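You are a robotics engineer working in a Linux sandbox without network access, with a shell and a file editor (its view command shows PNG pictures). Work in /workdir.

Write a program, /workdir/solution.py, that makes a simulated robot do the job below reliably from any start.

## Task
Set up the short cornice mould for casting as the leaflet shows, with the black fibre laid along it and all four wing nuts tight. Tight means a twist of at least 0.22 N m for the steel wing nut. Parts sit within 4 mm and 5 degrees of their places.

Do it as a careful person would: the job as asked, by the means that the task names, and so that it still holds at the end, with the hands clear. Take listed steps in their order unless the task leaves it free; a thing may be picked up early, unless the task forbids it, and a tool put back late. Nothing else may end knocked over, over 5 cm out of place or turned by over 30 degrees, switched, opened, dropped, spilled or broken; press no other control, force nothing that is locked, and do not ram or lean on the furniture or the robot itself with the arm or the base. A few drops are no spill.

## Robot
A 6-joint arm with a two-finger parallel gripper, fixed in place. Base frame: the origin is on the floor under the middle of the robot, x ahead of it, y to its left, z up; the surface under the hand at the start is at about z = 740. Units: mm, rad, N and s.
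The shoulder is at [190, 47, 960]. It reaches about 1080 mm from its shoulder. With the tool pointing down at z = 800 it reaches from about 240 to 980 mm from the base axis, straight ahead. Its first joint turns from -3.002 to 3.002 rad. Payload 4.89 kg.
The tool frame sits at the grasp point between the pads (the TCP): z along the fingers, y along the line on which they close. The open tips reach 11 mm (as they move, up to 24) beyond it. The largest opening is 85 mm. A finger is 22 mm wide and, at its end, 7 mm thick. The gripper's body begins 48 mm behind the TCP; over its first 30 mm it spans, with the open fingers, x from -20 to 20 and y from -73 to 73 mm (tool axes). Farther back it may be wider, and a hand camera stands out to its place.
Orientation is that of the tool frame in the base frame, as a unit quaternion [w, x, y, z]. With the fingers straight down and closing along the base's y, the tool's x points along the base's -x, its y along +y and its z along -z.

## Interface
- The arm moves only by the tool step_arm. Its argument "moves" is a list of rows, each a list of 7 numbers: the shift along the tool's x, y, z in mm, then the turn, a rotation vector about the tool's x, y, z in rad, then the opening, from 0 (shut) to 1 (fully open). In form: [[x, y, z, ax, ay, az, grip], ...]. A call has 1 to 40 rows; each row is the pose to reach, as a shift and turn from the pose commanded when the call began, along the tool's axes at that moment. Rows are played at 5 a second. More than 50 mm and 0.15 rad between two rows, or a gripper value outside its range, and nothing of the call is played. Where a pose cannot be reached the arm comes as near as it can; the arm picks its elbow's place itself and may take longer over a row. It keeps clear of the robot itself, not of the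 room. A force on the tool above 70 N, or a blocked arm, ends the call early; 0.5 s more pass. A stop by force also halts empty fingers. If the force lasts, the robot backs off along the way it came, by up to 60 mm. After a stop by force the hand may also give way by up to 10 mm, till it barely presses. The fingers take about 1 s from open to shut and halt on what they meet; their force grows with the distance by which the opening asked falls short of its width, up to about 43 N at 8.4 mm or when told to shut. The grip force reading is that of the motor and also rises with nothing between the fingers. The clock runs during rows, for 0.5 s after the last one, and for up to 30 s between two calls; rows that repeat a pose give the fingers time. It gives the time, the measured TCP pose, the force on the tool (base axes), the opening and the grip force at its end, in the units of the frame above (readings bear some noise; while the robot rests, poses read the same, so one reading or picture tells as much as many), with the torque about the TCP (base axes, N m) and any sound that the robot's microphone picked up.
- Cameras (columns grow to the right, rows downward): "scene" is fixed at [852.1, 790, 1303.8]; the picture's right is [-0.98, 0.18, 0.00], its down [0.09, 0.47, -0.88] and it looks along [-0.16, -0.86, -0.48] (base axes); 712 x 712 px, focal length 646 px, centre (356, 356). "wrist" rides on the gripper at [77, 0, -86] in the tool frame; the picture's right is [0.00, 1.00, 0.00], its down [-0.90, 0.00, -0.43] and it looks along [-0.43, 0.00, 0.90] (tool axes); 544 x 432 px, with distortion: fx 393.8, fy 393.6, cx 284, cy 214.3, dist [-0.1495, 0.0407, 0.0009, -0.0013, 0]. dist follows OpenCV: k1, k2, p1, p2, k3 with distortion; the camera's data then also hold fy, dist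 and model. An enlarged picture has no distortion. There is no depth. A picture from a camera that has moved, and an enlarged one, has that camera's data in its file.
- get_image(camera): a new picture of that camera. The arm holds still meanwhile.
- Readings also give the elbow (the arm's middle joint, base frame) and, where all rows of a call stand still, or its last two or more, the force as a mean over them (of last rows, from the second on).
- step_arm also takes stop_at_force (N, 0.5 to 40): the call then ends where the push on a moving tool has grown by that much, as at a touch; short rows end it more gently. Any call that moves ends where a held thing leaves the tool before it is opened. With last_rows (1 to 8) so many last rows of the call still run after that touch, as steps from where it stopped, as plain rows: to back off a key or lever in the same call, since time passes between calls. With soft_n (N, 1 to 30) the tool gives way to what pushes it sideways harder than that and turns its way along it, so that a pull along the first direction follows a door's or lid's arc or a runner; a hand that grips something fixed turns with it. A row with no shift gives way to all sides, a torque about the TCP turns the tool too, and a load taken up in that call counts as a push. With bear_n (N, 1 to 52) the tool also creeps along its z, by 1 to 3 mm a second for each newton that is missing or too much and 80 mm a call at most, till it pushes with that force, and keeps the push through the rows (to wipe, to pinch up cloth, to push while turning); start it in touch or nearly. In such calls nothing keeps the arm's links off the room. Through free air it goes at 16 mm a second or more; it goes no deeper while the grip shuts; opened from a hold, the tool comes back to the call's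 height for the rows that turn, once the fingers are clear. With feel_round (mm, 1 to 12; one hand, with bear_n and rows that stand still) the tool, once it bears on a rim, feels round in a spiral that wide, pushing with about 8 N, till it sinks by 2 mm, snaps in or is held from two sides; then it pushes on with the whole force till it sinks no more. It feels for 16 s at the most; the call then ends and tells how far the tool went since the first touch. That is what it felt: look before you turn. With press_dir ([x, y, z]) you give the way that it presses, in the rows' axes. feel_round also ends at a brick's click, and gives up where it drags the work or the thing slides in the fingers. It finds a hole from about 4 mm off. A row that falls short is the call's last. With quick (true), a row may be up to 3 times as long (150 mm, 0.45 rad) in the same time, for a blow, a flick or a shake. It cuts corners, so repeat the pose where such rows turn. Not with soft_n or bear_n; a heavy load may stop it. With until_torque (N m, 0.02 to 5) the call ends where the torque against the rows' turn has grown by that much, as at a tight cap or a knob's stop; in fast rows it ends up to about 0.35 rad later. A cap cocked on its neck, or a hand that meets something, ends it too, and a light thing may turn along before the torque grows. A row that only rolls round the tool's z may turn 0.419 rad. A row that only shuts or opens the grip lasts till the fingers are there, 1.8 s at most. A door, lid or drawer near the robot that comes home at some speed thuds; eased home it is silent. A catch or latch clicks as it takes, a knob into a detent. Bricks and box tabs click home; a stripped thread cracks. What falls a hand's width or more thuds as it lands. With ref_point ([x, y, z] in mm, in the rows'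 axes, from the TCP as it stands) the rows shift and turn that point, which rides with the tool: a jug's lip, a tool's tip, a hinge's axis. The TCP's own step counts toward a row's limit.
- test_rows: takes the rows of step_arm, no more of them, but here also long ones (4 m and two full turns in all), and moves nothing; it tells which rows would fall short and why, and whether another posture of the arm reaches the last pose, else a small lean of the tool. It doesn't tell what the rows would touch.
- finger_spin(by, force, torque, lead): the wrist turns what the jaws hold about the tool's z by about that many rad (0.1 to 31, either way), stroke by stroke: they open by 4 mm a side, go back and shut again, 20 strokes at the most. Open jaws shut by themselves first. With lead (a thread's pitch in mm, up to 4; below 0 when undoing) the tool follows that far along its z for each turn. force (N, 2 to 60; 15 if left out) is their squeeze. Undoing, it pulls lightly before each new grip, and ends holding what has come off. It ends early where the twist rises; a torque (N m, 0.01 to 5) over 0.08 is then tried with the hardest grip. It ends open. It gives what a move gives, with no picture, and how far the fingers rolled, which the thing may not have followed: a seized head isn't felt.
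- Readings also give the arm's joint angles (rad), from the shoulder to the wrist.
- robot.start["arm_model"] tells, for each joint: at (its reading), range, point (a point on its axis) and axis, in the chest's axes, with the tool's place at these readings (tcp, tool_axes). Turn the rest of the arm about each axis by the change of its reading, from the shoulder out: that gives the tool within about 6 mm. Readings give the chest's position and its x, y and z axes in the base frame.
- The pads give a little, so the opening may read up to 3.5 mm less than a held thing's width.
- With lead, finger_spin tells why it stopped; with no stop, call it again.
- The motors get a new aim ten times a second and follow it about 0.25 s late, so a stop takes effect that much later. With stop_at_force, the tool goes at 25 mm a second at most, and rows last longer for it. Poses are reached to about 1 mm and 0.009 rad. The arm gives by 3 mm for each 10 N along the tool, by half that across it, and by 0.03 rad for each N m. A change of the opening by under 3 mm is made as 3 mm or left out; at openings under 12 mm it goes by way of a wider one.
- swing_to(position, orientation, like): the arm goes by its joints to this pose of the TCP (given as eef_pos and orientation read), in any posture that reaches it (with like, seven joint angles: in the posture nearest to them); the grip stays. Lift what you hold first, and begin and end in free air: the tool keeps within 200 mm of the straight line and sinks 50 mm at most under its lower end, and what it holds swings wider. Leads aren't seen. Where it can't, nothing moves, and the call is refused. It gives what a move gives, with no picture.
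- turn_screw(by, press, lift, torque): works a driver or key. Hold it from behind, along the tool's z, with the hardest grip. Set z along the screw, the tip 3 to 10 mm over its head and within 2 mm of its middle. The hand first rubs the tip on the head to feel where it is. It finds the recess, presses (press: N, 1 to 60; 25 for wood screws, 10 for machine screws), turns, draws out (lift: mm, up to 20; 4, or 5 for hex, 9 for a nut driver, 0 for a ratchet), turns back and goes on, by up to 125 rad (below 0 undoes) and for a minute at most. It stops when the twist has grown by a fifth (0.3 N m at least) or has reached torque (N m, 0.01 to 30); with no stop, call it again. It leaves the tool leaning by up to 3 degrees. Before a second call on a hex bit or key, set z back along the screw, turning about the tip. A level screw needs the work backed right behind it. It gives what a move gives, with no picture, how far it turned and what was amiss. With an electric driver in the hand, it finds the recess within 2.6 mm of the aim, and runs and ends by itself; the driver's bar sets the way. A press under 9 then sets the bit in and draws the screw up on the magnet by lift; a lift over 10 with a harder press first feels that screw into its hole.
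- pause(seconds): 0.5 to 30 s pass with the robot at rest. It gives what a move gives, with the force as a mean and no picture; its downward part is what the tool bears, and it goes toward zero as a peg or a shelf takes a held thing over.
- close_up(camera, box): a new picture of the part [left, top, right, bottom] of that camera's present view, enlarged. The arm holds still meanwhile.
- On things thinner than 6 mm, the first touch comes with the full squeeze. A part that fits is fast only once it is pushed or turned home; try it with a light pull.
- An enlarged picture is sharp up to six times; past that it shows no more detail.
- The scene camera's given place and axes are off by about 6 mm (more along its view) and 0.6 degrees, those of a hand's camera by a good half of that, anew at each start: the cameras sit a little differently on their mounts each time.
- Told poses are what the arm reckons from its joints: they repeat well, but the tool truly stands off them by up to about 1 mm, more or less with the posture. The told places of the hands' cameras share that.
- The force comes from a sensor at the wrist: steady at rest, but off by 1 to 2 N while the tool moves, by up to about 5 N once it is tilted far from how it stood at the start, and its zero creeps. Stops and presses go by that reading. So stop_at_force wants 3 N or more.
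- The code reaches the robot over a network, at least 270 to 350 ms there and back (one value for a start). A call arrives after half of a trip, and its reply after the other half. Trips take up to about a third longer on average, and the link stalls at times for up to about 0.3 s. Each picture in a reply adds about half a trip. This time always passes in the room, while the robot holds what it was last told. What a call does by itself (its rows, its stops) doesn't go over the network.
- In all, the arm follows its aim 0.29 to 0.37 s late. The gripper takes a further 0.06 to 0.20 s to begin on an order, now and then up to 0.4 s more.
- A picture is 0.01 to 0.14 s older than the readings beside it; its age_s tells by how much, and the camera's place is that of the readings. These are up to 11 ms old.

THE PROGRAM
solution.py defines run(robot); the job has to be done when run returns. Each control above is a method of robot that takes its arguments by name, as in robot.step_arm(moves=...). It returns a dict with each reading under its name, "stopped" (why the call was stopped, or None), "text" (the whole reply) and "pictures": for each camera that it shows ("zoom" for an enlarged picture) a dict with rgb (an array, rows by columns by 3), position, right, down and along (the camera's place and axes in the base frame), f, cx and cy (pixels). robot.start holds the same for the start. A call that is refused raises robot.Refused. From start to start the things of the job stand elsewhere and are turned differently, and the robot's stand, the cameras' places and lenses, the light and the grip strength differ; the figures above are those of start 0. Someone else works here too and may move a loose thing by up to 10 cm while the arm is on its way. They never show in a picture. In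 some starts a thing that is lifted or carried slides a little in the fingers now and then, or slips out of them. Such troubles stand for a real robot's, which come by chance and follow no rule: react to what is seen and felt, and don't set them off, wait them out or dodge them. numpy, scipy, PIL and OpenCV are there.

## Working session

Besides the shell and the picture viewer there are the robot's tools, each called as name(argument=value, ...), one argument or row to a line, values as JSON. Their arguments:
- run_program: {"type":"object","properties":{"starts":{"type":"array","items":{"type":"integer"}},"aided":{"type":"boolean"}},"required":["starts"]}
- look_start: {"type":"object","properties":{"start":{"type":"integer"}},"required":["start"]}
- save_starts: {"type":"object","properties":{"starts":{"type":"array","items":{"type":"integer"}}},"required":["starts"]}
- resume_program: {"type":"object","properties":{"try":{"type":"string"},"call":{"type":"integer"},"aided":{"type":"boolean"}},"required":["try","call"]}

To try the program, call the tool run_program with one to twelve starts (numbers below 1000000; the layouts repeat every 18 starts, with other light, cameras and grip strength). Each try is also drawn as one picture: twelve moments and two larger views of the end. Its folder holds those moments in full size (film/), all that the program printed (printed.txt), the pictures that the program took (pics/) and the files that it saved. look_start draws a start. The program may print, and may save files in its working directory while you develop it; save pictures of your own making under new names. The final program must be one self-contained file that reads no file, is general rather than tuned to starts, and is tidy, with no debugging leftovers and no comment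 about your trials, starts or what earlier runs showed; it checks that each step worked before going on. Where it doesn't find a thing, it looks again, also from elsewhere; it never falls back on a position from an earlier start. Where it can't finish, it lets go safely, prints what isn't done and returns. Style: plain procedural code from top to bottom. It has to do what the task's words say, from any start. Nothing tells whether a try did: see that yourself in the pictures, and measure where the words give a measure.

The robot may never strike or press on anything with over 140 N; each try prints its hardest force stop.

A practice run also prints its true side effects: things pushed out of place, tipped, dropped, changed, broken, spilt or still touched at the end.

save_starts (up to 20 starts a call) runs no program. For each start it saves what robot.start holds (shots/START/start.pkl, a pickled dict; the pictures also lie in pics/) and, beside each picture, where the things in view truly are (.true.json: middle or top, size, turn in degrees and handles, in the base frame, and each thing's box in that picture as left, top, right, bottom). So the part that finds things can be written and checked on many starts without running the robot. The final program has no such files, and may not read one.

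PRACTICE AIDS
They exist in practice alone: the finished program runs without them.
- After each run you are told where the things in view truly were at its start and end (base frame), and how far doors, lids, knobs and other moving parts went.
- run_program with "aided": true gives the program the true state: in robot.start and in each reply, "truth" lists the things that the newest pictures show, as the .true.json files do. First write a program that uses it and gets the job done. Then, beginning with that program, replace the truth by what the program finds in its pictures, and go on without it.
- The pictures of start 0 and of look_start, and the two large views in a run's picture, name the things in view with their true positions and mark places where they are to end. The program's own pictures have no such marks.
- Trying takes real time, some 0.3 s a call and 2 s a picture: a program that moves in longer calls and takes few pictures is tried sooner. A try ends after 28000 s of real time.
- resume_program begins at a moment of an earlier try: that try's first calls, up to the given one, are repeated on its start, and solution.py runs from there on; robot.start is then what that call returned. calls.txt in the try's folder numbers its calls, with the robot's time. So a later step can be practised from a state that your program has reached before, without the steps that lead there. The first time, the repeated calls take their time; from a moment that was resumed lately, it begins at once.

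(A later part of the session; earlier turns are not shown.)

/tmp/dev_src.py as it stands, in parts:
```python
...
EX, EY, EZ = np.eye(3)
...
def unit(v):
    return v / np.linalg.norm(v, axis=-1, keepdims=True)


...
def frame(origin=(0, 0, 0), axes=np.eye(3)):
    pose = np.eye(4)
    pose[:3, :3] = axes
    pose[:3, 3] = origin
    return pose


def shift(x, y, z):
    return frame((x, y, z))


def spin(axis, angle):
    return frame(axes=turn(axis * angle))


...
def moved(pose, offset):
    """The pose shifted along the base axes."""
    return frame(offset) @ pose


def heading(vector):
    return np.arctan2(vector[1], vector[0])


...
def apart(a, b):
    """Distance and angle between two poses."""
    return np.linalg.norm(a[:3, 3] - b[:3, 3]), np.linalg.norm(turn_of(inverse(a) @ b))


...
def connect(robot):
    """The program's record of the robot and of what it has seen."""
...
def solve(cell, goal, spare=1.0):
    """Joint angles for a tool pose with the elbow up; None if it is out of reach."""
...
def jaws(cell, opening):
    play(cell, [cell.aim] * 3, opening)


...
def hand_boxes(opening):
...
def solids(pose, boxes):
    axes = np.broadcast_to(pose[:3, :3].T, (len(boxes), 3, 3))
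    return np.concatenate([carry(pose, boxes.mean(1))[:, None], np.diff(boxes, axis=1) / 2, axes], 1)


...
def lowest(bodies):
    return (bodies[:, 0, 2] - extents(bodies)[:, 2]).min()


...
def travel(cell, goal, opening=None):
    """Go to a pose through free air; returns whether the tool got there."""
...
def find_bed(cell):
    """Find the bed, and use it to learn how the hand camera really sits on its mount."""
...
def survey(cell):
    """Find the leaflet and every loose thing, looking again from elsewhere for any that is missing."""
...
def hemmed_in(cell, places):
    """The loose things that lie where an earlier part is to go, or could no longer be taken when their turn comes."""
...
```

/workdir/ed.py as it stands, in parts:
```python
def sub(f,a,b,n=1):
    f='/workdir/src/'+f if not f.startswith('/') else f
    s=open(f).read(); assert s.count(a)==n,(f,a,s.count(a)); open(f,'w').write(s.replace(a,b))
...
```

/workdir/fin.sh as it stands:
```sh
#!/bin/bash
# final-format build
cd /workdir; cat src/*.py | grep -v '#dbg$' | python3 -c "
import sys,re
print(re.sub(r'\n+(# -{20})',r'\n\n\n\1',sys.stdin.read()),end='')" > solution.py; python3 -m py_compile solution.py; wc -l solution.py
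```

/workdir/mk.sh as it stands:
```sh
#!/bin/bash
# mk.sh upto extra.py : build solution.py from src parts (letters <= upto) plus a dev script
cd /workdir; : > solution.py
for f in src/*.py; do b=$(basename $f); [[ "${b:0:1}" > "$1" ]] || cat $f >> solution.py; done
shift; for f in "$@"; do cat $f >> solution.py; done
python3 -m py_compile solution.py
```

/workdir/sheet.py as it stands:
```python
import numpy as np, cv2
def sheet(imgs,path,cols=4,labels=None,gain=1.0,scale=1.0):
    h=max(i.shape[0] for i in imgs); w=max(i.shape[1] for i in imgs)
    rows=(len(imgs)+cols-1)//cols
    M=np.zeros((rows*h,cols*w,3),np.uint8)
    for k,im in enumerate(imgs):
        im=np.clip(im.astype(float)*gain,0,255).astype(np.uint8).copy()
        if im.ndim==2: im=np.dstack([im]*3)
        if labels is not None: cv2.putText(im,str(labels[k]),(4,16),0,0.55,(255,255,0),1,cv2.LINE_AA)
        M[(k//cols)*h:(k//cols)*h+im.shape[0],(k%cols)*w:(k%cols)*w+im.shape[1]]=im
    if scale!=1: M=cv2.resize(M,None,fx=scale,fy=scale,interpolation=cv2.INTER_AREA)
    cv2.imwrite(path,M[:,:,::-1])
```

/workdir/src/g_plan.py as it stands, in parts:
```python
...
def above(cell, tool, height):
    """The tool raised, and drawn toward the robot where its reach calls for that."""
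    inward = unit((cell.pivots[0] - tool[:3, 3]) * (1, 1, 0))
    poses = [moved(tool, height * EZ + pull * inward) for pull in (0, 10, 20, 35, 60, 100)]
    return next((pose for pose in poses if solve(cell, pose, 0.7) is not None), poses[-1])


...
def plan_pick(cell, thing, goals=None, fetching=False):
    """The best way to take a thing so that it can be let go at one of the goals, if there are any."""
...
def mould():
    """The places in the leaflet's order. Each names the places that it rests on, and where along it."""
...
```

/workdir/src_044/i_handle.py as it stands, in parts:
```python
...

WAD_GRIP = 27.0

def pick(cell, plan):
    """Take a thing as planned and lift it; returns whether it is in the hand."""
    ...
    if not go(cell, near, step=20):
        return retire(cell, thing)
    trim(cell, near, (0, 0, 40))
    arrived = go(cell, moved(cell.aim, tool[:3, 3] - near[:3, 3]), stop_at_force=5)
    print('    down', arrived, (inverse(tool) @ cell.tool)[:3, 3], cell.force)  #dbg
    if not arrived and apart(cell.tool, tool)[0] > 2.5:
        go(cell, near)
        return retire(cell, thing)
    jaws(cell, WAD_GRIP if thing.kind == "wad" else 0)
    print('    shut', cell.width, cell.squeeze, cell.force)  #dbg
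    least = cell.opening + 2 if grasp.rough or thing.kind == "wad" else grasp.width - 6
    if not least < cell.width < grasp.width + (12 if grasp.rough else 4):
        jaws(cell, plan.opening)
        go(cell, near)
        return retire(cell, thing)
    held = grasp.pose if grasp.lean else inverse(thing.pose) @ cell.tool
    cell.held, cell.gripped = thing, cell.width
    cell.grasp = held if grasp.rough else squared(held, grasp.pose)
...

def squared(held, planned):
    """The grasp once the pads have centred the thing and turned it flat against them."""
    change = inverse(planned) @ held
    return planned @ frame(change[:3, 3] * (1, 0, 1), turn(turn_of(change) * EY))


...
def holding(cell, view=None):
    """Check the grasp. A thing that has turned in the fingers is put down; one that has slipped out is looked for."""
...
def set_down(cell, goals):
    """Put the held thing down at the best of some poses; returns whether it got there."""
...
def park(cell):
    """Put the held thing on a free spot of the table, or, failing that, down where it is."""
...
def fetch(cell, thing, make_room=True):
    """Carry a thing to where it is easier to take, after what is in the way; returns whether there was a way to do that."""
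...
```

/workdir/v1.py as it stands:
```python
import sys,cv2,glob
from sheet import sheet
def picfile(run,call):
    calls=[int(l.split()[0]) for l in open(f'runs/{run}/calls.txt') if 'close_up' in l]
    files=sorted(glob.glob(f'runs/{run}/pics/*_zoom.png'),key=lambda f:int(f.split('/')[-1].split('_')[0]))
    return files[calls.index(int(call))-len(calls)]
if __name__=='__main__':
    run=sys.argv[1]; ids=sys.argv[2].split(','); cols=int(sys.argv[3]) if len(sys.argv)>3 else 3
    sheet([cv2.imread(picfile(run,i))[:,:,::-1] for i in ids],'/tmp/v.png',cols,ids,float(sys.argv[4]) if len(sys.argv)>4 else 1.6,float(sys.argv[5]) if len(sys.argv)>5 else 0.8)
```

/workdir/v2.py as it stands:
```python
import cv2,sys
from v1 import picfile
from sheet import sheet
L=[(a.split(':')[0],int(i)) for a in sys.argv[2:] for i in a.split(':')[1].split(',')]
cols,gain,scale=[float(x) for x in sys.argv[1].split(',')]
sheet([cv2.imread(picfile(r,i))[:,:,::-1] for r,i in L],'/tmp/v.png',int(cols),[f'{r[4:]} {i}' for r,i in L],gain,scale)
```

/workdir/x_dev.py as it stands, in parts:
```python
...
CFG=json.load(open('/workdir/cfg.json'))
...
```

View /workdir/runs/044_start170/film.png

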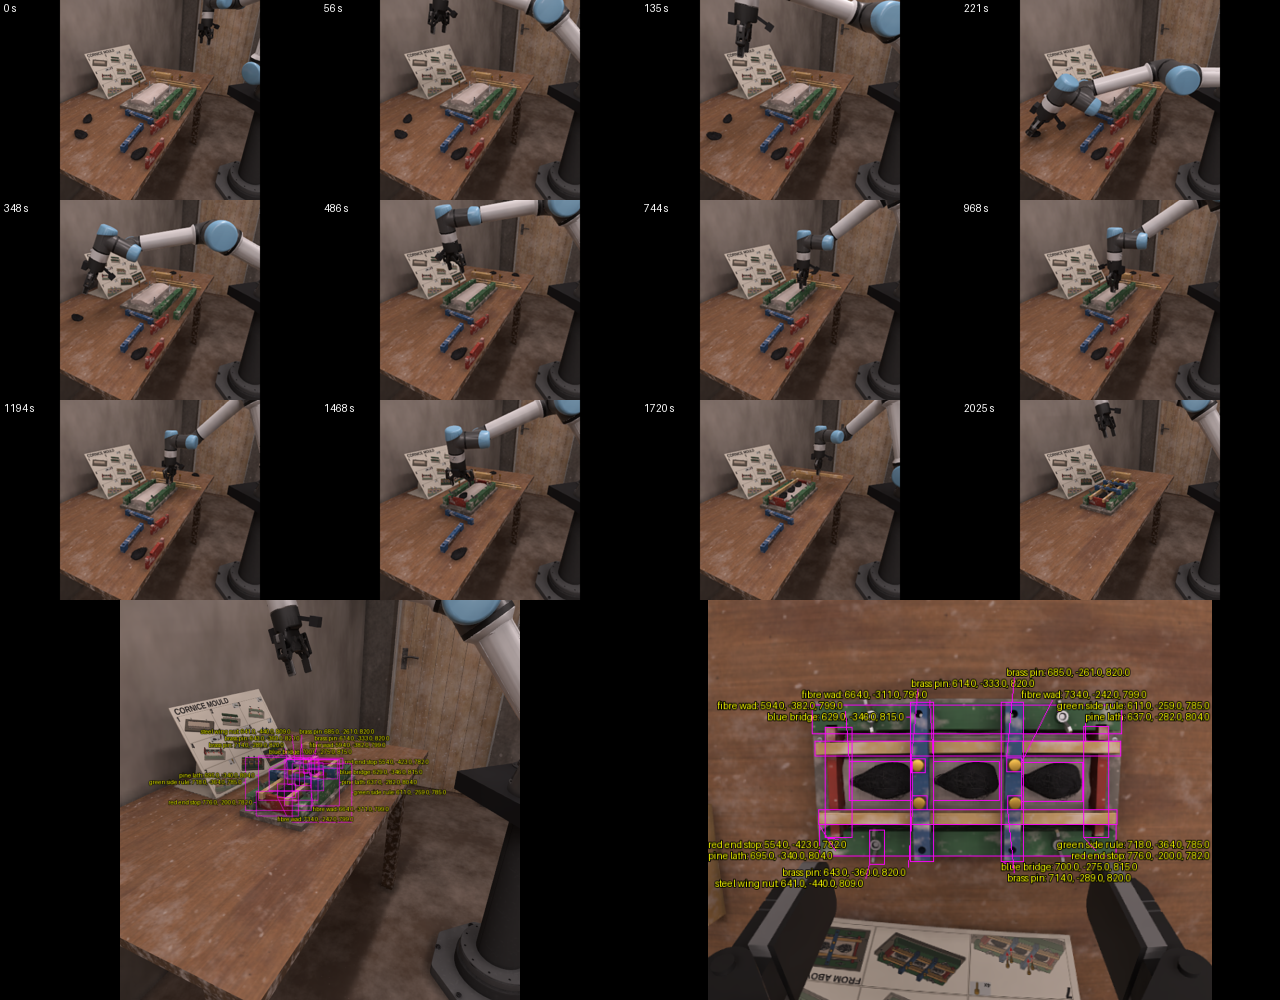

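```bash
cd /workdir && C=$(awk '$4=="close_up" && $1>=46 && $1<=175 {printf "%s,", $1}' runs/044_start170/calls.txt | sed 's/,$//'); python3 v2.py 8,1.5,0.28 044_start170:$C; sed -n 44,160p runs/044_start170/calls.txt | awk '{printf "%s%s:%.1f ", $1, substr($4,1,1), $2-p; p=$2} END {print ""}'; grep -B12 -A6 "passed its limit" runs/033_start81/log.txt | cut -c1-170
```

```text
44c:73.4 45s:3.1 46c:0.3 47s:33.4 48c:0.4 49c:0.5 50s:1.9 51s:1.5 52s:1.6 53s:2.1 54s:3.9 55s:2.1 56s:1.4 57s:1.7 58s:2.6 59c:0.3 60s:4.3 61c:0.3 62s:4.0 63c:0.3 64s:2.9 65c:0.3 66s:4.8 67c:0.3 68s:4.3 69c:0.4 70s:6.1 71c:0.3 72c:0.6 73s:1.9 74s:1.9 75s:2.0 76c:0.3 77s:2.0 78s:1.7 79s:1.5 80s:4.4 81c:0.3 82s:4.7 83c:0.4 84s:3.9 85c:0.3 86s:3.0 87c:0.3 88s:4.7 89c:0.4 90s:4.7 91c:0.3 92s:11.5 93c:0.3 94c:0.5 95s:1.9 96s:1.6 97s:2.1 98s:2.8 99c:0.3 100s:1.9 101s:1.7 102c:0.4 103s:10.3 104s:7.1 105c:0.3 106s:2.3 107c:0.4 108s:2.1 109s:1.9 110s:2.3 111s:8.7 112c:0.3 113c:0.5 114s:2.0 115s:1.5 116s:1.5 117s:1.5 118s:2.0 119s:2.1 120s:2.9 121s:1.4 122s:1.7 123s:3.8 124c:0.3 125s:3.9 126c:0.4 127s:4.9 128c:0.3 129s:2.7 130c:0.4 131s:4.7 132c:0.3 133s:4.8 134c:0.3 135s:9.1 136c:0.4 137c:0.4 138s:2.0 139s:1.5 140s:2.1 141s:3.0 142s:3.1 143s:1.4 144s:1.7 145s:3.4 146c:0.3 147s:4.3 148c:0.3 149s:4.8 150c:0.3 151s:2.6 152c:0.3 153s:4.4 154c:0.3 155s:4.8 156c:0.3 157s:8.9 158c:0.4 159c:0.5 160s:1.9 
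  pick rule cost 14.7 at [ 540.7 -149.5  162. ] open 50 lean 0.0 G [-8.4 -0.  -3. ] [0.5 0.  0.9]
      [pic 171 ]    presence []
    grooves [0.0, 0.0]
    refit rule 1.0 [ 0.4 -0.6 -1.1] [-28.6   0.1  -0.7]
    down True [ 0.1 -0.5  0.2] [-0.7 -0.9  1.7]
    shut 30.0 38.2 [-0.7 -1.   2.1]
      [pic 177 ]    in hand rule 0.92 [0.  0.3 0.3] [-0.4 15.1  6. ] w 30.0
      [pic 179 ]    in hand rule 0.97 [0.  0.2 0.1] [-0.3  8.8 -1.9] w 30.0
      [pic 181 ]    in hand rule 1.0 [ 0.   0.2 -0.3] [-0.2 -3.1 -2.7] w 30.0
    lower 0.3 [-0.2 -0.2 -0.5] [-0.4 -1.  -0.6] [0.1 0.2 0.2] False
  pick rule cost 14.3 at [ 540.6 -189.5  162. ] open 50 lean -0.66 G [-12.8   0.   48.7] [ 0.8  0.  -0.6]
    route short by -14.055568101238832 [12.4 22. ]
    STOPPED 188 stopped in row 32: the force on the tool passed its limit at 80 N (the readings are from after the stop); the commanded pose is now the measured one
    retire stopped in row 32: the force on the tool passed its limit at 80 N (the readings are from after the stop); the commanded pose is now the measured one
  look again rule
    drift 1.3 25
      [pic 191 ]      [pic 193 ]      [pic 195 ]    suspect [218.  -55.4  43.8] 0.6
      [pic 197 ]      [pic 199 ]      [pic 201 ]    recognise rule [(0.54, 0.41), (0.58, 0.46), (0.58, 0.46), (0.5, 0.38), (0.53, 0.4), (0.47, 0.36), (0.54, 0.42), (0.51,
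    grooves [0.0, 0.0]
    seen 0.46 [258.1 -60.3  83.8] up [-0.34, 0.12, -0.93] yaw 160
```

View /tmp/v.png

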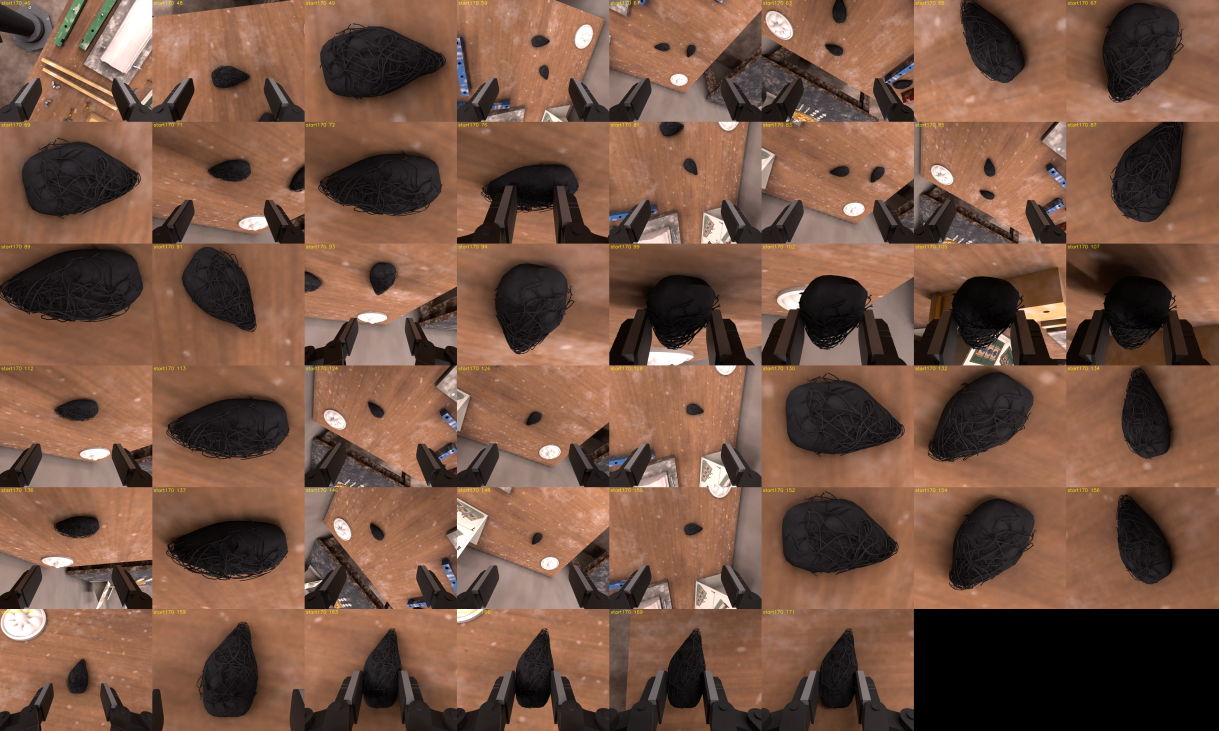

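```bash
cd /workdir && cat > solution.py <<'E'
def run(robot):
    print(robot.start["stopped"], robot.start["force"], robot.start["grip_width"], robot.start["eef_pos"], robot.start["joint angles"], robot.start["elbow"])
E
```

```text
(no output)
```

resume_program(
  try="044_start170",
  call=142,
)

```text
start 170: the program ran to its end; ended at 324 s after 0 calls; force stops 2, the hardest at 70 N; side effects: none; picture: runs/049_start170/film.png
truly, at the start (base frame, mm): green side rule middle [502.0, -153.0, 767.0], turned 46.0 degrees; red end stop middle [726.0, 21.0, 764.0], turned 124.0 degrees; pine lath middle [430.0, -437.0, 750.0], turned -42.0 degrees; blue bridge middle [801.0, -88.0, 755.0], turned -143.0 degrees; green side rule middle [592.0, -195.0, 767.0], turned -136.0 degrees; red end stop middle [805.0, 192.0, 764.0], turned -46.0 degrees; pine lath middle [417.0, -481.0, 750.0], turned -45.0 degrees; blue bridge middle [861.0, 60.0, 755.0], turned -40.0 degrees; fibre wad middle [856.0, 158.0, 749.0], turned -154.0 degrees; fibre wad middle [1045.0, -167.0, 749.0], turned -108.0 degrees; fibre wad middle [1077.0, -42.0, 749.0], turned -53.0 degrees; brass pin middle [426.0, -552.0, 763.0], turned 9.0 degrees; brass pin middle [505.0, -738.0, 770.0], turned -81.0 degrees; brass pin middle [696.0, -519.0, 763.0], turned 171.0 degrees; brass pin middle [352.0, -564.0, 763.0], turned 62.0 degrees; steel wing nut middle [319.0, -613.0, 748.0], turned 3.0 degrees
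truly, at the end (base frame, mm): green side rule middle [502.0, -153.0, 767.0], turned 46.0 degrees; red end stop middle [726.0, 21.0, 764.0], turned 124.0 degrees; pine lath middle [430.0, -437.0, 750.0], turned -42.0 degrees; blue bridge middle [801.0, -88.0, 755.0], turned -143.0 degrees; green side rule middle [592.0, -195.0, 767.0], turned -136.0 degrees; red end stop middle [805.0, 192.0, 764.0], turned -46.0 degrees; pine lath middle [417.0, -481.0, 750.0], turned -45.0 degrees; blue bridge middle [861.0, 60.0, 755.0], turned -40.0 degrees; fibre wad middle [856.0, 158.0, 749.0], turned -154.0 degrees; fibre wad middle [1100.0, -195.0, 749.0], turned -49.0 degrees; fibre wad middle [347.0, -728.0, 749.0], turned 4.0 degrees; brass pin middle [426.0, -552.0, 763.0], turned 9.0 degrees; brass pin middle [696.0, -519.0, 763.0], turned 171.0 degrees; brass pin middle [352.0, -564.0, 763.0], turned 62.0 degrees; steel wing nut middle [319.0, -613.0, 748.0], turned 3.0 degrees; steel wing nut middle [262.0, -507.0, 748.0], turned 46.0 degrees
None [-0.4, -0.6, 0.2] 85.1 [1067.1, -194.2, 772.0] [-0.433, 1.459, 0.0, 0.372, 2.361, 1.086, -0.675] [445.9, -170.9, 1006.8]
```

resume_program(
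  try="044_start170",
  call=120,
)

```text
start 170: the program ran to its end; ended at 273 s after 0 calls; force stops 2, the hardest at 70 N; side effects: none; picture: runs/050_start170/film.png
truly, at the start (base frame, mm): green side rule middle [502.0, -153.0, 767.0], turned 46.0 degrees; red end stop middle [726.0, 21.0, 764.0], turned 124.0 degrees; pine lath middle [430.0, -437.0, 750.0], turned -42.0 degrees; blue bridge middle [801.0, -88.0, 755.0], turned -143.0 degrees; green side rule middle [592.0, -195.0, 767.0], turned -136.0 degrees; red end stop middle [805.0, 192.0, 764.0], turned -46.0 degrees; pine lath middle [417.0, -481.0, 750.0], turned -45.0 degrees; blue bridge middle [861.0, 60.0, 755.0], turned -40.0 degrees; fibre wad middle [856.0, 158.0, 749.0], turned -154.0 degrees; fibre wad middle [1045.0, -167.0, 749.0], turned -108.0 degrees; fibre wad middle [1077.0, -42.0, 749.0], turned -53.0 degrees; brass pin middle [426.0, -552.0, 763.0], turned 9.0 degrees; brass pin middle [505.0, -738.0, 770.0], turned -81.0 degrees; brass pin middle [696.0, -519.0, 763.0], turned 171.0 degrees; brass pin middle [352.0, -564.0, 763.0], turned 62.0 degrees; steel wing nut middle [319.0, -613.0, 748.0], turned 3.0 degrees
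truly, at the end (base frame, mm): green side rule middle [502.0, -153.0, 767.0], turned 46.0 degrees; red end stop middle [726.0, 21.0, 764.0], turned 124.0 degrees; pine lath middle [430.0, -437.0, 750.0], turned -42.0 degrees; blue bridge middle [801.0, -88.0, 755.0], turned -143.0 degrees; green side rule middle [592.0, -195.0, 767.0], turned -136.0 degrees; red end stop middle [805.0, 192.0, 764.0], turned -46.0 degrees; pine lath middle [417.0, -481.0, 750.0], turned -45.0 degrees; blue bridge middle [861.0, 60.0, 755.0], turned -40.0 degrees; fibre wad middle [856.0, 158.0, 749.0], turned -154.0 degrees; fibre wad middle [1075.0, -190.0, 749.0], turned -63.0 degrees; fibre wad middle [347.0, -728.0, 749.0], turned 4.0 degrees; brass pin middle [426.0, -552.0, 763.0], turned 9.0 degrees; brass pin middle [352.0, -564.0, 763.0], turned 62.0 degrees; steel wing nut middle [319.0, -613.0, 748.0], turned 3.0 degrees; steel wing nut middle [262.0, -507.0, 748.0], turned 46.0 degrees; steel wing nut middle [634.0, -559.0, 748.0], turned 59.0 degrees
None [-1.0, 0.0, 0.7] 85.1 [1045.8, -169.7, 772.7] [-0.311, 1.328, 0.0, 0.585, 2.443, 1.545, -0.035] [454.9, -119.9, 1061.8]
```

resume_program(
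  try="044_start170",
  call=54,
)

```text
start 170: the program ran to its end; ended at 122 s after 0 calls; force stops 0; side effects: cast wad2 is still touched; picture: runs/051_start170/film.png
truly, at the start (base frame, mm): green side rule middle [502.0, -153.0, 767.0], turned 46.0 degrees; red end stop middle [726.0, 21.0, 764.0], turned 124.0 degrees; pine lath middle [430.0, -437.0, 750.0], turned -42.0 degrees; blue bridge middle [801.0, -88.0, 755.0], turned -143.0 degrees; green side rule middle [592.0, -195.0, 767.0], turned -136.0 degrees; red end stop middle [805.0, 192.0, 764.0], turned -46.0 degrees; pine lath middle [417.0, -481.0, 750.0], turned -45.0 degrees; blue bridge middle [861.0, 60.0, 755.0], turned -40.0 degrees; fibre wad middle [856.0, 158.0, 749.0], turned -154.0 degrees; fibre wad middle [1045.0, -167.0, 749.0], turned -108.0 degrees; fibre wad middle [1077.0, -42.0, 749.0], turned -53.0 degrees; brass pin middle [426.0, -552.0, 763.0], turned 9.0 degrees; brass pin middle [505.0, -738.0, 770.0], turned -81.0 degrees; brass pin middle [696.0, -519.0, 763.0], turned 171.0 degrees; brass pin middle [352.0, -564.0, 763.0], turned 62.0 degrees; steel wing nut middle [319.0, -613.0, 748.0], turned 3.0 degrees
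truly, at the end (base frame, mm): green side rule middle [502.0, -153.0, 767.0], turned 46.0 degrees; red end stop middle [726.0, 21.0, 764.0], turned 124.0 degrees; pine lath middle [430.0, -437.0, 750.0], turned -42.0 degrees; blue bridge middle [801.0, -88.0, 755.0], turned -143.0 degrees; green side rule middle [592.0, -195.0, 767.0], turned -136.0 degrees; red end stop middle [805.0, 192.0, 764.0], turned -46.0 degrees; pine lath middle [417.0, -481.0, 750.0], turned -45.0 degrees; blue bridge middle [861.0, 60.0, 755.0], turned -40.0 degrees; fibre wad middle [856.0, 158.0, 749.0], turned -154.0 degrees; fibre wad middle [1104.0, -38.0, 749.0], turned -38.0 degrees; brass pin middle [426.0, -552.0, 763.0], turned 9.0 degrees; brass pin middle [696.0, -519.0, 763.0], turned 171.0 degrees; brass pin middle [352.0, -564.0, 763.0], turned 62.0 degrees; steel wing nut middle [319.0, -613.0, 748.0], turned 3.0 degrees; steel wing nut middle [262.0, -507.0, 748.0], turned 46.0 degrees; steel wing nut middle [634.0, -559.0, 748.0], turned 59.0 degrees
stopped in row 3: the held thing left the tool; the commanded pose is now the measured one [-0.1, -0.8, 1.5] 24.9 [1070.2, -48.4, 769.9] [-0.311, 1.426, 0.0, 0.435, 2.321, 1.009, 2.311] [462.9, -121.9, 1020.8]
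```

```bash
cd /workdir && ./fin.sh && python3 - <<'E'
import glob,re,numpy as np
rows=[]
for f in sorted(glob.glob('runs/0[34]*/log.txt')):
    if f<'runs/033': continue
    L=open(f).read().split('\n')
    for i,l in enumerate(L):
        if l.startswith('  pick wad'):
            n=[float(x) for x in re.findall(r'-?\d+\.?\d*',l)]
            cost,x,y,z,op,lean,gx,gy,gz,ax,ay,az=n[:12]
            j=i+1
            while j<len(L) and not L[j].startswith(('  pick','==','  fetch')): j+=1
            t='\n'.join(L[i:j]); sh=re.search(r'shut ([\d.]+)',t)
            if not sh: continue
            res='LOST' if 'LOST' in t else 'empty' if 'retire' in t else 'ok'
            if 'INJECT' in t: res='ok'
            rows.append((f[5:-8],cost,x,y,op,np.degrees(np.arccos(-az)),np.degrees(np.arctan2(ay,ax)),gx,float(sh.group(1)),res))
import collections
print(collections.Counter((int(r[5]//15*15),r[-1]) for r in rows if r[1]<10))
for r in rows:
    if r[1]>=10: print(r[0],'L%d'%(int(r[0].split('start')[1])%18),*[round(v) for v in r[1:-1]],r[-1])
E
```

```text
2358 solution.py
Counter({(0, 'ok'): 186, (15, 'ok'): 20, (0, 'empty'): 4, (0, 'LOST'): 3, (15, 'LOST'): 1, (45, 'ok'): 1, (15, 'empty'): 1})
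033_start72 L0 17 -383 150 84 37 -117 4 24 ok
033_start73 L1 13 -360 60 83 0 -90 0 59 ok
033_start76 L4 14 -430 142 85 26 -90 0 60 ok
033_start77 L5 13 -398 16 85 0 90 0 60 ok
034_start0 L0 21 -383 149 85 37 -108 1 56 ok
034_start18 L0 21 -383 150 85 37 -108 1 57 ok
034_start36 L0 21 -383 150 85 37 -108 1 57 ok
034_start72 L0 21 -383 150 85 37 -108 1 56 ok
035_start108 L0 21 -383 150 85 37 -108 1 58 LOST
035_start113 L5 13 -398 16 85 0 90 0 61 ok
035_start90 L0 21 -383 149 85 37 -108 1 56 ok
035_start91 L1 13 -360 60 83 0 -90 0 61 ok
035_start95 L5 13 -398 16 85 0 90 0 61 ok
035_start98 L8 14 -482 102 85 37 90 0 28 empty
035_start98 L8 14 -370 166 85 26 90 0 28 empty
035_start98 L8 16 -504 115 63 37 27 -14 37 ok
035_start98 L8 14 -374 199 85 37 90 0 61 LOST
036_start22 L4 14 -430 142 85 26 -90 0 60 LOST
036_start23 L5 13 -397 17 85 0 90 0 60 ok
036_start26 L8 14 -482 102 85 37 90 0 61 ok
036_start26 L8 14 -370 167 85 26 90 0 47 LOST
036_start26 L8 15 -373 196 85 37 90 0 61 ok
036_start29 L11 13 -433 95 85 26 -90 0 60 ok
040_start126 L0 24 -383 150 67 37 -135 7 33 LOST
040_start127 L1 15 -360 60 63 26 -18 -9 34 ok
040_start128 L2 20 -448 69 60 37 180 12 32 ok
040_start130 L4 18 -430 141 85 37 -90 0 62 ok
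040_start131 L5 16 -398 16 85 0 90 0 59 ok
041_start134 L8 14 -482 101 85 37 90 0 62 ok
041_start134 L8 14 -370 166 85 26 90 0 46 LOST
041_start134 L8 14 -372 197 85 37 90 0 62 ok
041_start134 L8 16 281 82 85 26 -117 4 43 LOST
041_start134 L8 14 279 80 85 0 -117 1 61 ok
041_start135 L9 17 -74 128 85 0 0 0 58 ok
041_start136 L10 15 -389 -68 85 0 0 0 29 LOST
041_start137 L11 13 -433 94 85 26 -90 0 60 ok
041_start137 L11 14 -89 166 85 0 -90 0 60 ok
041_start144 L0 18 -382 150 85 46 -90 0 28 empty
041_start144 L0 24 -403 147 85 37 -108 4 27 empty
041_start145 L1 13 -360 59 83 0 -90 0 60 ok
041_start148 L4 14 -430 142 85 26 -90 0 60 LOST
041_start148 L4 25 -479 72 85 0 45 0 27 empty
042_start152 L8 14 -482 102 85 37 90 0 60 ok
042_start152 L8 13 -370 167 85 26 90 0 60 ok
042_start155 L11 13 -432 95 85 26 -90 0 60 LOST
042_start155 L11 13 -432 95 85 26 -90 0 58 LOST
042_start155 L11 14 -433 102 85 26 -90 0 60 LOST
042_start162 L0 22 -383 149 85 37 -108 1 57 LOST
042_start162 L0 17 81 202 85 46 82 -2 60 ok
042_start180 L0 22 -384 149 85 37 -108 1 55 ok
045_start170 L8 14 -482 102 85 37 90 0 59 ok
045_start170 L8 13 -370 167 85 26 90 0 59 ok
045_start173 L11 13 -433 94 85 26 -90 0 60 ok
048_start11 L11 13 -432 94 85 26 -90 0 60 ok
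```

```bash
cd /workdir; python3 - <<'E'
from ed import *
sub('i_handle.py','''    jaws(cell, WAD_GRIP if thing.kind == "wad" else 0)
''','''    shut(cell, thing, grasp)
''')
sub('i_handle.py','''def squared(held, planned):''','''def shut(cell, thing, grasp):
    """Shut the jaws on a thing. A wad that they hold only by its brim would be squeezed out by a hard grip."""
    if thing.kind == "wad" and grasp.rough:
        for opening in np.arange(grasp.width - 7, WAD_GRIP, -3.2):
            jaws(cell, opening)
            print('    squeeze', round(opening, 1), cell.width, cell.squeeze, cell.force)  #dbg
            if cell.width > opening + WAD_PRESS:
                return
    jaws(cell, WAD_GRIP if thing.kind == "wad" else 0)


def squared(held, planned):''')
sub('i_handle.py','WAD_GRIP = 27.0','WAD_GRIP, WAD_PRESS = 27.0, 3.0')
E
cat > x_wad.py <<'E'

_grasps, _shut = grasps, shut
def run(robot):
    global grasps, shut, WAD_PRESS
    cell, places = connect(robot), mould()
    find_bed(cell); survey(cell)
    rng = np.random.default_rng(int(abs(sum(robot.start['eef_pos']))*10)+CFG.get('seed',0)); res={}
    def normal():
        global grasps, shut, WAD_PRESS
        grasps, shut, WAD_PRESS = _grasps, _shut, 3.0
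    wads=[t for t in cell.things if t.kind=='wad']
    thing=min(wads,key=lambda t:np.linalg.norm(t.pose[:2,3]))
    fetch(cell,thing)
    for trial in range(CFG['trials']):
        if not any(thing is t for t in cell.things): break
        mode=CFG['modes'][trial%len(CFG['modes'])]; pitch=rng.choice([30,40,45]); skew=rng.choice([0,0,1])
        def some(cell,thing,fetching):
            return [g for g in _grasps(cell,thing,True) if g.rough and abs(np.degrees(np.arccos(-(thing.pose@g.pose)[2,2]))-pitch)<3
                    and abs(np.degrees(np.arccos(abs(g.pose[0,1])))-15*skew)<6]
        grasps=some; thing.tried=[]
        plan=plan_pick(cell,thing,None,True)
        grasps=_grasps
        if not plan: fetch(cell,thing); continue
        if mode=='full': shut=lambda c,t,g: jaws(c,WAD_GRIP)
        else: WAD_PRESS=mode
        before=thing.pose; n=len(thing.tried); print('TRIAL',trial,mode,pitch,skew)
        ok=pick(cell,plan); normal()
        if len(thing.tried)==n: continue
        r='pick' if not ok else 'ok'
        if ok:
            away=moved(cell.aim,120*EZ+rng.normal(size=3)*(60,60,0))
            if solve(cell,away) is not None: travel(cell,away)
            if not holding(cell): r='carry'
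            else:
                n=cell.shaken=False
                if not set_down(cell,[(0,frame(np.r_[before[:2,3],cell.table])@spin(EZ,heading(before[:3,0])))]):
                    if cell.held: park(cell)
                if cell.shaken: r='carry'
        print('RESULT',mode,pitch,skew,r,round(np.linalg.norm(thing.pose[:2,3]-before[:2,3])))
        res.setdefault(mode,[]).append(r[0])
        if r!='ok' and any(thing is t for t in cell.things): fetch(cell,thing)
    print({k:''.join(v) for k,v in res.items()})
E
echo '{"trials":27,"modes":["full",3.0,1.8]}' > cfg.json; ./mk.sh z x_wad.py x_dev.py
```

```text
(no output)
```

run_program(
  starts=[3,4,5,16],
)

```text
start 3: the program ran to its end; ended at 1150 s after 672 calls; force stops 0; side effects: none; picture: runs/052_start3/film.png
truly, at the start (base frame, mm): green side rule middle [511.0, 241.0, 767.0], turned 90.0 degrees; red end stop middle [574.0, 463.0, 764.0], turned -101.0 degrees; pine lath middle [685.0, -45.0, 750.0], turned 0.0 degrees; blue bridge middle [824.0, 455.0, 755.0], turned -81.0 degrees; green side rule middle [569.0, 213.0, 767.0], turned -90.0 degrees; red end stop middle [562.0, 536.0, 764.0], turned 73.0 degrees; pine lath middle [779.0, -98.0, 750.0], turned 5.0 degrees; blue bridge middle [763.0, 502.0, 755.0], turned -90.0 degrees; fibre wad middle [605.0, 685.0, 749.0], turned -141.0 degrees; fibre wad middle [811.0, 606.0, 749.0], turned 53.0 degrees; fibre wad middle [712.0, 617.0, 749.0], turned 62.0 degrees; brass pin middle [556.0, -128.0, 763.0], turned 0.0 degrees; brass pin middle [708.0, -235.0, 763.0], turned 179.0 degrees; brass pin middle [900.0, 185.0, 763.0], turned 81.0 degrees; brass pin middle [668.0, -314.0, 763.0], turned -130.0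 degrees; steel wing nut middle [619.0, -201.0, 748.0], turned -121.0 degrees
truly, at the end (base frame, mm): green side rule middle [511.0, 241.0, 767.0], turned 90.0 degrees; red end stop middle [574.0, 463.0, 764.0], turned -101.0 degrees; pine lath middle [685.0, -45.0, 750.0], turned 0.0 degrees; blue bridge middle [824.0, 455.0, 755.0], turned -81.0 degrees; green side rule middle [569.0, 213.0, 767.0], turned -90.0 degrees; red end stop middle [562.0, 536.0, 764.0], turned 73.0 degrees; pine lath middle [779.0, -98.0, 750.0], turned 5.0 degrees; blue bridge middle [763.0, 502.0, 755.0], turned -90.0 degrees; fibre wad middle [531.0, -320.0, 749.0], turned 87.0 degrees; fibre wad middle [811.0, 606.0, 749.0], turned 53.0 degrees; fibre wad middle [712.0, 617.0, 749.0], turned 62.0 degrees; brass pin middle [556.0, -128.0, 763.0], turned 0.0 degrees; brass pin middle [668.0, -314.0, 763.0], turned -130.0 degrees; steel wing nut middle [619.0, -201.0, 748.0], turned -121.0 degrees; steel wing nut middle [909.0, -205.0, 748.0], turned 16.0 degrees; steel wing nut middle [513.0, -126.0, 748.0], turned -100.0 degrees
solution.py:2422: RuntimeWarning: invalid value encountered in arccos
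  return [g for g in _grasps(cell,thing,True) if g.rough and abs(np.degrees(np.arccos(-(thing.pose@g.pose)[2,2]))-pitch)<3
LOST wad 54.7 [ 521.1 -206.9   -6.6]
LOST wad 63.3 [ 520.4 -205.7   67.2]
LOST wad 61.6 [ 522.8 -212.7   -8.8]
{'full': 'ooooooooo', 3.0: 'oocoooooo', 1.8: 'ooopoocoo'}

start 4: the program ran to its end; ended at 1249 s after 705 calls; force stops 0; side effects: none; picture: runs/052_start4/film.png
truly, at the start (base frame, mm): green side rule middle [531.0, -63.0, 767.0], turned 46.0 degrees; red end stop middle [768.0, 52.0, 764.0], turned -179.0 degrees; pine lath middle [453.0, -375.0, 750.0], turned -45.0 degrees; blue bridge middle [868.0, -75.0, 755.0], turned -131.0 degrees; green side rule middle [552.0, -167.0, 767.0], turned -135.0 degrees; red end stop middle [825.0, -97.0, 764.0], turned -141.0 degrees; pine lath middle [396.0, -397.0, 750.0], turned -45.0 degrees; blue bridge middle [919.0, -29.0, 755.0], turned -136.0 degrees; fibre wad middle [934.0, 97.0, 749.0], turned -78.0 degrees; fibre wad middle [733.0, 161.0, 749.0], turned 74.0 degrees; fibre wad middle [1068.0, -38.0, 749.0], turned 91.0 degrees; brass pin middle [414.0, -475.0, 763.0], turned -154.0 degrees; brass pin middle [615.0, -624.0, 763.0], turned 73.0 degrees; brass pin middle [562.0, -669.0, 763.0], turned -156.0 degrees; brass pin middle [256.0, -453.0, 763.0], turned -9.0 degrees; steel wing nut middle [683.0, -483.0, 748.0], turned 73.0 degrees
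truly, at the end (base frame, mm): green side rule middle [531.0, -63.0, 767.0], turned 46.0 degrees; red end stop middle [768.0, 52.0, 764.0], turned -179.0 degrees; pine lath middle [453.0, -375.0, 750.0], turned -45.0 degrees; blue bridge middle [868.0, -75.0, 755.0], turned -131.0 degrees; green side rule middle [552.0, -167.0, 767.0], turned -135.0 degrees; red end stop middle [825.0, -97.0, 764.0], turned -141.0 degrees; pine lath middle [396.0, -397.0, 750.0], turned -45.0 degrees; blue bridge middle [919.0, -29.0, 755.0], turned -136.0 degrees; fibre wad middle [934.0, 97.0, 749.0], turned -78.0 degrees; fibre wad middle [829.0, 219.0, 749.0], turned 56.0 degrees; fibre wad middle [1068.0, -38.0, 749.0], turned 91.0 degrees; brass pin middle [414.0, -475.0, 763.0], turned -154.0 degrees; brass pin middle [615.0, -624.0, 763.0], turned 73.0 degrees; brass pin middle [562.0, -669.0, 763.0], turned -156.0 degrees; brass pin middle [256.0, -453.0, 763.0], turned -9.0 degrees; steel wing nut middle [683.0, -483.0, 748.0], turned 73.0 degrees
solution.py:2422: RuntimeWarning: invalid value encountered in arccos
  return [g for g in _grasps(cell,thing,True) if g.rough and abs(np.degrees(np.arccos(-(thing.pose@g.pose)[2,2]))-pitch)<3
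LOST wad 58.1 [-412.5 -185.8  106.4]
LOST wad 27.1 [-439.3 -207.8   66.8]
{'full': 'ooooooooo', 3.0: 'ooooooooo', 1.8: 'ocopopopp'}

start 5: the program ran to its end; ended at 1158 s after 693 calls; force stops 1, the hardest at 70 N; side effects: none; picture: runs/052_start5/film.png
truly, at the start (base frame, mm): green side rule middle [400.0, 480.0, 767.0], turned 136.0 degrees; red end stop middle [536.0, 867.0, 764.0], turned -120.0 degrees; pine lath middle [699.0, 417.0, 750.0], turned 49.0 degrees; blue bridge middle [398.0, 822.0, 755.0], turned -45.0 degrees; green side rule middle [471.0, 492.0, 767.0], turned -48.0 degrees; red end stop middle [293.0, 716.0, 764.0], turned -173.0 degrees; pine lath middle [728.0, 382.0, 750.0], turned 45.0 degrees; blue bridge middle [399.0, 903.0, 755.0], turned -42.0 degrees; fibre wad middle [177.0, 779.0, 749.0], turned -2.0 degrees; fibre wad middle [106.0, 892.0, 749.0], turned -118.0 degrees; fibre wad middle [289.0, 922.0, 749.0], turned 2.0 degrees; brass pin middle [545.0, 333.0, 763.0], turned -38.0 degrees; brass pin middle [755.0, 298.0, 763.0], turned 170.0 degrees; brass pin middle [787.0, 259.0, 763.0], turned 35.0 degrees; brass pin middle [721.0, 624.0, 763.0], turned -171.0 degrees; steel wing nut middle [756.0, 242.0, 748.0], turned -42.0 degrees
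truly, at the end (base frame, mm): green side rule middle [400.0, 480.0, 767.0], turned 136.0 degrees; red end stop middle [536.0, 867.0, 764.0], turned -120.0 degrees; pine lath middle [699.0, 417.0, 750.0], turned 49.0 degrees; blue bridge middle [398.0, 822.0, 755.0], turned -45.0 degrees; green side rule middle [471.0, 492.0, 767.0], turned -48.0 degrees; red end stop middle [293.0, 716.0, 764.0], turned -173.0 degrees; pine lath middle [728.0, 382.0, 750.0], turned 45.0 degrees; blue bridge middle [399.0, 903.0, 755.0], turned -42.0 degrees; fibre wad middle [185.0, 763.0, 749.0], turned 84.0 degrees; fibre wad middle [106.0, 892.0, 749.0], turned -118.0 degrees; fibre wad middle [289.0, 922.0, 749.0], turned 2.0 degrees; brass pin middle [545.0, 333.0, 763.0], turned -38.0 degrees; brass pin middle [755.0, 298.0, 763.0], turned 170.0 degrees; brass pin middle [787.0, 259.0, 763.0], turned 35.0 degrees; brass pin middle [721.0, 624.0, 763.0], turned -171.0 degrees; steel wing nut middle [756.0, 242.0, 748.0], turned -42.0 degrees
solution.py:2422: RuntimeWarning: invalid value encountered in arccos
  return [g for g in _grasps(cell,thing,True) if g.rough and abs(np.degrees(np.arccos(-(thing.pose@g.pose)[2,2]))-pitch)<3
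LOST wad 62.4 [-424.2 -150.4   -6.8]
LOST wad 27.5 [-391.6 -156.7  116.5]
LOST wad 30.1 [-359.1 -169.2   -0. ]
LOST wad 26.9 [-360.2 -170.7   57.1]
{'full': 'ooocooooc', 3.0: 'ooooooooo', 1.8: 'ocooooooo'}

start 16: the program ran to its end; ended at 1263 s after 743 calls; force stops 1, the hardest at 70 N; side effects: none; picture: runs/052_start16/film.png
truly, at the start (base frame, mm): green side rule middle [476.0, 110.0, 767.0], turned 90.0 degrees; red end stop middle [466.0, 476.0, 764.0], turned 162.0 degrees; pine lath middle [635.0, -95.0, 750.0], turned 0.0 degrees; blue bridge middle [736.0, 416.0, 755.0], turned 77.0 degrees; green side rule middle [541.0, 149.0, 767.0], turned -87.0 degrees; red end stop middle [767.0, 637.0, 764.0], turned -74.0 degrees; pine lath middle [835.0, -112.0, 750.0], turned -89.0 degrees; blue bridge middle [539.0, 368.0, 755.0], turned 93.0 degrees; fibre wad middle [556.0, 674.0, 749.0], turned -30.0 degrees; fibre wad middle [781.0, 548.0, 749.0], turned 139.0 degrees; fibre wad middle [669.0, 522.0, 749.0], turned -172.0 degrees; brass pin middle [567.0, -205.0, 763.0], turned 38.0 degrees; brass pin middle [475.0, -311.0, 763.0], turned 168.0 degrees; brass pin middle [702.0, -136.0, 763.0], turned -149.0 degrees; brass pin middle [539.0, -154.0, 763.0], turned -67.0 degrees; steel wing nut middle [651.0, -165.0, 748.0], turned -77.0 degrees
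truly, at the end (base frame, mm): green side rule middle [476.0, 110.0, 767.0], turned 90.0 degrees; red end stop middle [466.0, 476.0, 764.0], turned 162.0 degrees; pine lath middle [635.0, -95.0, 750.0], turned 0.0 degrees; blue bridge middle [736.0, 416.0, 755.0], turned 77.0 degrees; green side rule middle [541.0, 149.0, 767.0], turned -87.0 degrees; red end stop middle [767.0, 637.0, 764.0], turned -74.0 degrees; pine lath middle [835.0, -112.0, 750.0], turned -89.0 degrees; blue bridge middle [539.0, 368.0, 755.0], turned 93.0 degrees; fibre wad middle [556.0, 674.0, 749.0], turned -30.0 degrees; fibre wad middle [781.0, 548.0, 749.0], turned 139.0 degrees; fibre wad middle [601.0, 552.0, 749.0], turned 171.0 degrees; brass pin middle [567.0, -205.0, 763.0], turned 38.0 degrees; brass pin middle [475.0, -311.0, 763.0], turned 168.0 degrees; brass pin middle [702.0, -136.0, 763.0], turned -149.0 degrees; brass pin middle [539.0, -154.0, 763.0], turned -67.0 degrees; steel wing nut middle [651.0, -165.0, 748.0], turned -77.0 degrees
solution.py:2422: RuntimeWarning: invalid value encountered in arccos
  return [g for g in _grasps(cell,thing,True) if g.rough and abs(np.degrees(np.arccos(-(thing.pose@g.pose)[2,2]))-pitch)<3
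LOST wad 55.1 [-403.8  -88.7   67.1]
LOST wad 27.4 [-400.4  -90.6   68.6]
LOST wad 27.4 [-400.5  -92.3   68.4]
LOST wad 63.7 [-397.5  -88.    82.7]
{'full': 'ooooooppo', 3.0: 'opooooooo', 1.8: 'ooooppoco'}
```

```bash
cd /workdir && grep -h RESULT runs/052_*/log.txt | awk '{k=$2" p"$3" s"$4; n[k]++; if($5!="ok") f[k]=f[k]" "$5"("$6")"} END {for(k in n) print k, n[k], f[k]}' | sort; for s in 5 16; do grep -B9 -A5 "passed its limit" runs/052_start$s/log.txt | cut -c1-150; echo; done; grep -h -A1 "  down" runs/052_start5/log.txt | grep -A1 True | grep -h "shut" | head -8;  grep -h "squeeze" runs/052_start5/log.txt | head -12
```

```text
1.8 p30 s0 8  carry(12) pick(5) pick(3)
1.8 p30 s1 4  pick(6) carry(6)
1.8 p40 s0 12  pick(3) pick(2)
1.8 p40 s1 4  carry(7)
1.8 p45 s0 4  pick(1)
1.8 p45 s1 4  pick(2) carry(26)
3.0 p30 s0 9 
3.0 p30 s1 5  pick(16) carry(3)
3.0 p40 s0 10 
3.0 p40 s1 5 
3.0 p45 s0 4 
3.0 p45 s1 3 
full p30 s0 7  pick(28) carry(2)
full p30 s1 2  pick(19)
full p40 s0 7  carry(49)
full p40 s1 7 
full p45 s0 8 
full p45 s1 5 

      [pic 146 ]    presence []
      [pic 147 ]    refit wad 0.75 [ 0.7 -3.2  0.4] [  -0.1    0.5 -113. ]
    down True [ 0.2  0.3 -0.1] [-0.3 -0.2 -0.3]
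    STOPPED 152 stopped in row 3: the held thing left the tool; the commanded pose is now the measured one
    squeeze 62.3 62.3 0.4 [-0.4  0.2  2.6]
    squeeze 59.1 59.0 1.4 [-0.4 -0.4  1.7]
    STOPPED 154 stopped in row 2: the held thing left the tool; the commanded pose is now the measured one
    squeeze 55.9 56.2 2.8 [-0.6 -0.4  3.2]
    squeeze 52.7 54.4 5.0 [-0.4 -0.5  2.5]
    STOPPED 156 stopped in row 3: the force on the tool passed its limit at 70 N (the readings are from after the stop); the commanded pose is now the
    squeeze 49.5 49.7 0.1 [-1.5  0.9  5.2]
    squeeze 46.3 46.8 0.2 [-0.1 -0.3  1.2]
    squeeze 43.1 42.1 0.3 [-0.  -0.2  1.8]
    squeeze 39.9 39.2 0.5 [-0.5 -0.4  2.7]
    squeeze 36.7 36.4 1.3 [-1.4  0.1  3.7]

    shut 57.3 28.8 [ 1.  -2.1  1.8]
    shut 60.5 27.4 [ 0.2 -1.5  2.8]
    shut 31.7 13.5 [ 0.8 -0.3  2.8]
    shut 60.0 27.9 [ 0.2 -2.4  3.9]
    shut 60.0 28.5 [-0.3 -1.4  3.9]
    shut 32.0 13.6 [ 0.7 -0.9  3.3]
    shut 60.0 27.4 [-0.1 -1.   4.3]
    shut 59.5 28.8 [ 0.2 -1.   4. ]
    squeeze 62.3 64.3 5.0 [ 0.8 -1.2  0.5]
    squeeze 59.1 62.7 7.7 [ 0.6 -0.5  2.6]
    squeeze 62.3 64.3 5.4 [ 1.  -1.5  1.6]
    squeeze 62.3 64.8 5.6 [ 0.2 -0.8  1.5]
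    squeeze 59.1 62.4 10.0 [ 0.1 -0.6  2.9]
    squeeze 62.3 64.3 4.5 [ 0.8 -1.1  1. ]
    squeeze 63.8 65.9 5.8 [-0.5 -1.7  3.1]
    squeeze 60.6 64.0 10.0 [-2.1 -1.7  5.9]
    squeeze 63.8 66.4 6.1 [-0.6 -1.9  3. ]
    squeeze 63.8 66.9 5.8 [1.5 0.8 3.4]
    squeeze 63.8 66.9 5.6 [-0.  -0.8  4.2]
    squeeze 62.3 64.3 4.0 [ 0.8 -1.2  1.1]
```

```bash
cd /workdir; cat > x_wad2.py <<'E'

_shut, _closing = shut, closing_pose
def run(robot):
    global shut, closing_pose
    cell, places = connect(robot), mould()
    find_bed(cell); survey(cell)
    rng = np.random.default_rng(int(abs(sum(robot.start['eef_pos']))*10)+CFG.get('seed',0)); res={}
    wads=[t for t in hemmed_in(cell,places) if t.kind=='wad']
    homes=[t.pose for t in wads]
    for trial in range(CFG['trials']):
        k=(trial//len(CFG['modes']))%len(wads); thing,home=wads[k],homes[k]
        if not any(thing is t for t in cell.things): continue
        mode=CFG['modes'][trial%len(CFG['modes'])]; thing.tried=[]
        at_home=apart(thing.pose,home)[0]<12
        if at_home and trial>=1: thing.pose=thing.pose@shift(*rng.normal(size=2)*1.2,0)@spin(EZ,rng.normal()*0.03); thing.examined=thing.odd=False
        plan=plan_pick(cell,thing,[(0,home)],True)
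        if not plan:
            if not fetch(cell,thing): print('RESULT noplan'); res.setdefault('noplan',[]).append('x')
            continue
        if 'full' in mode: shut=lambda c,t,g: jaws(c,WAD_GRIP)
        if 'low' in mode:
            def closing_pose(cell,thing,grasp):
                tool=_closing(cell,thing,grasp)
                return moved(tool,EZ*(cell.table+0.0-lowest(solids(tool,hand_boxes(grasp.width)[5:]))))
        before=thing.pose; print('TRIAL',trial,mode)
        ok=pick(cell,plan); shut,closing_pose=_shut,_closing
        if not thing.tried: continue
        r='pick' if not ok else 'ok'
        if ok:
            travel(cell,above(cell,moved(cell.aim,-100*unit(cell.aim[:3,3]*(1,1,0))),100))
            if not holding(cell): r='carry'
            else:
                cell.shaken=False
                if not set_down(cell,[(0,home)]) and cell.held: park(cell)
                if cell.shaken: r='carry'
        print('RESULT',mode,k,round(np.degrees(np.arccos(-(before@plan.grasp.pose)[2,2]))),round(plan.grasp.width),r,round(np.linalg.norm(thing.pose[:2,3]-before[:2,3])))
        res.setdefault(mode,[]).append(r[0])
    print({k:''.join(v) for k,v in res.items()})
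E
echo '{"trials":28,"modes":["full","light","lightlow","fulllow"]}' > cfg.json; ./mk.sh z x_wad2.py x_dev.py
```

```text
(no output)
```

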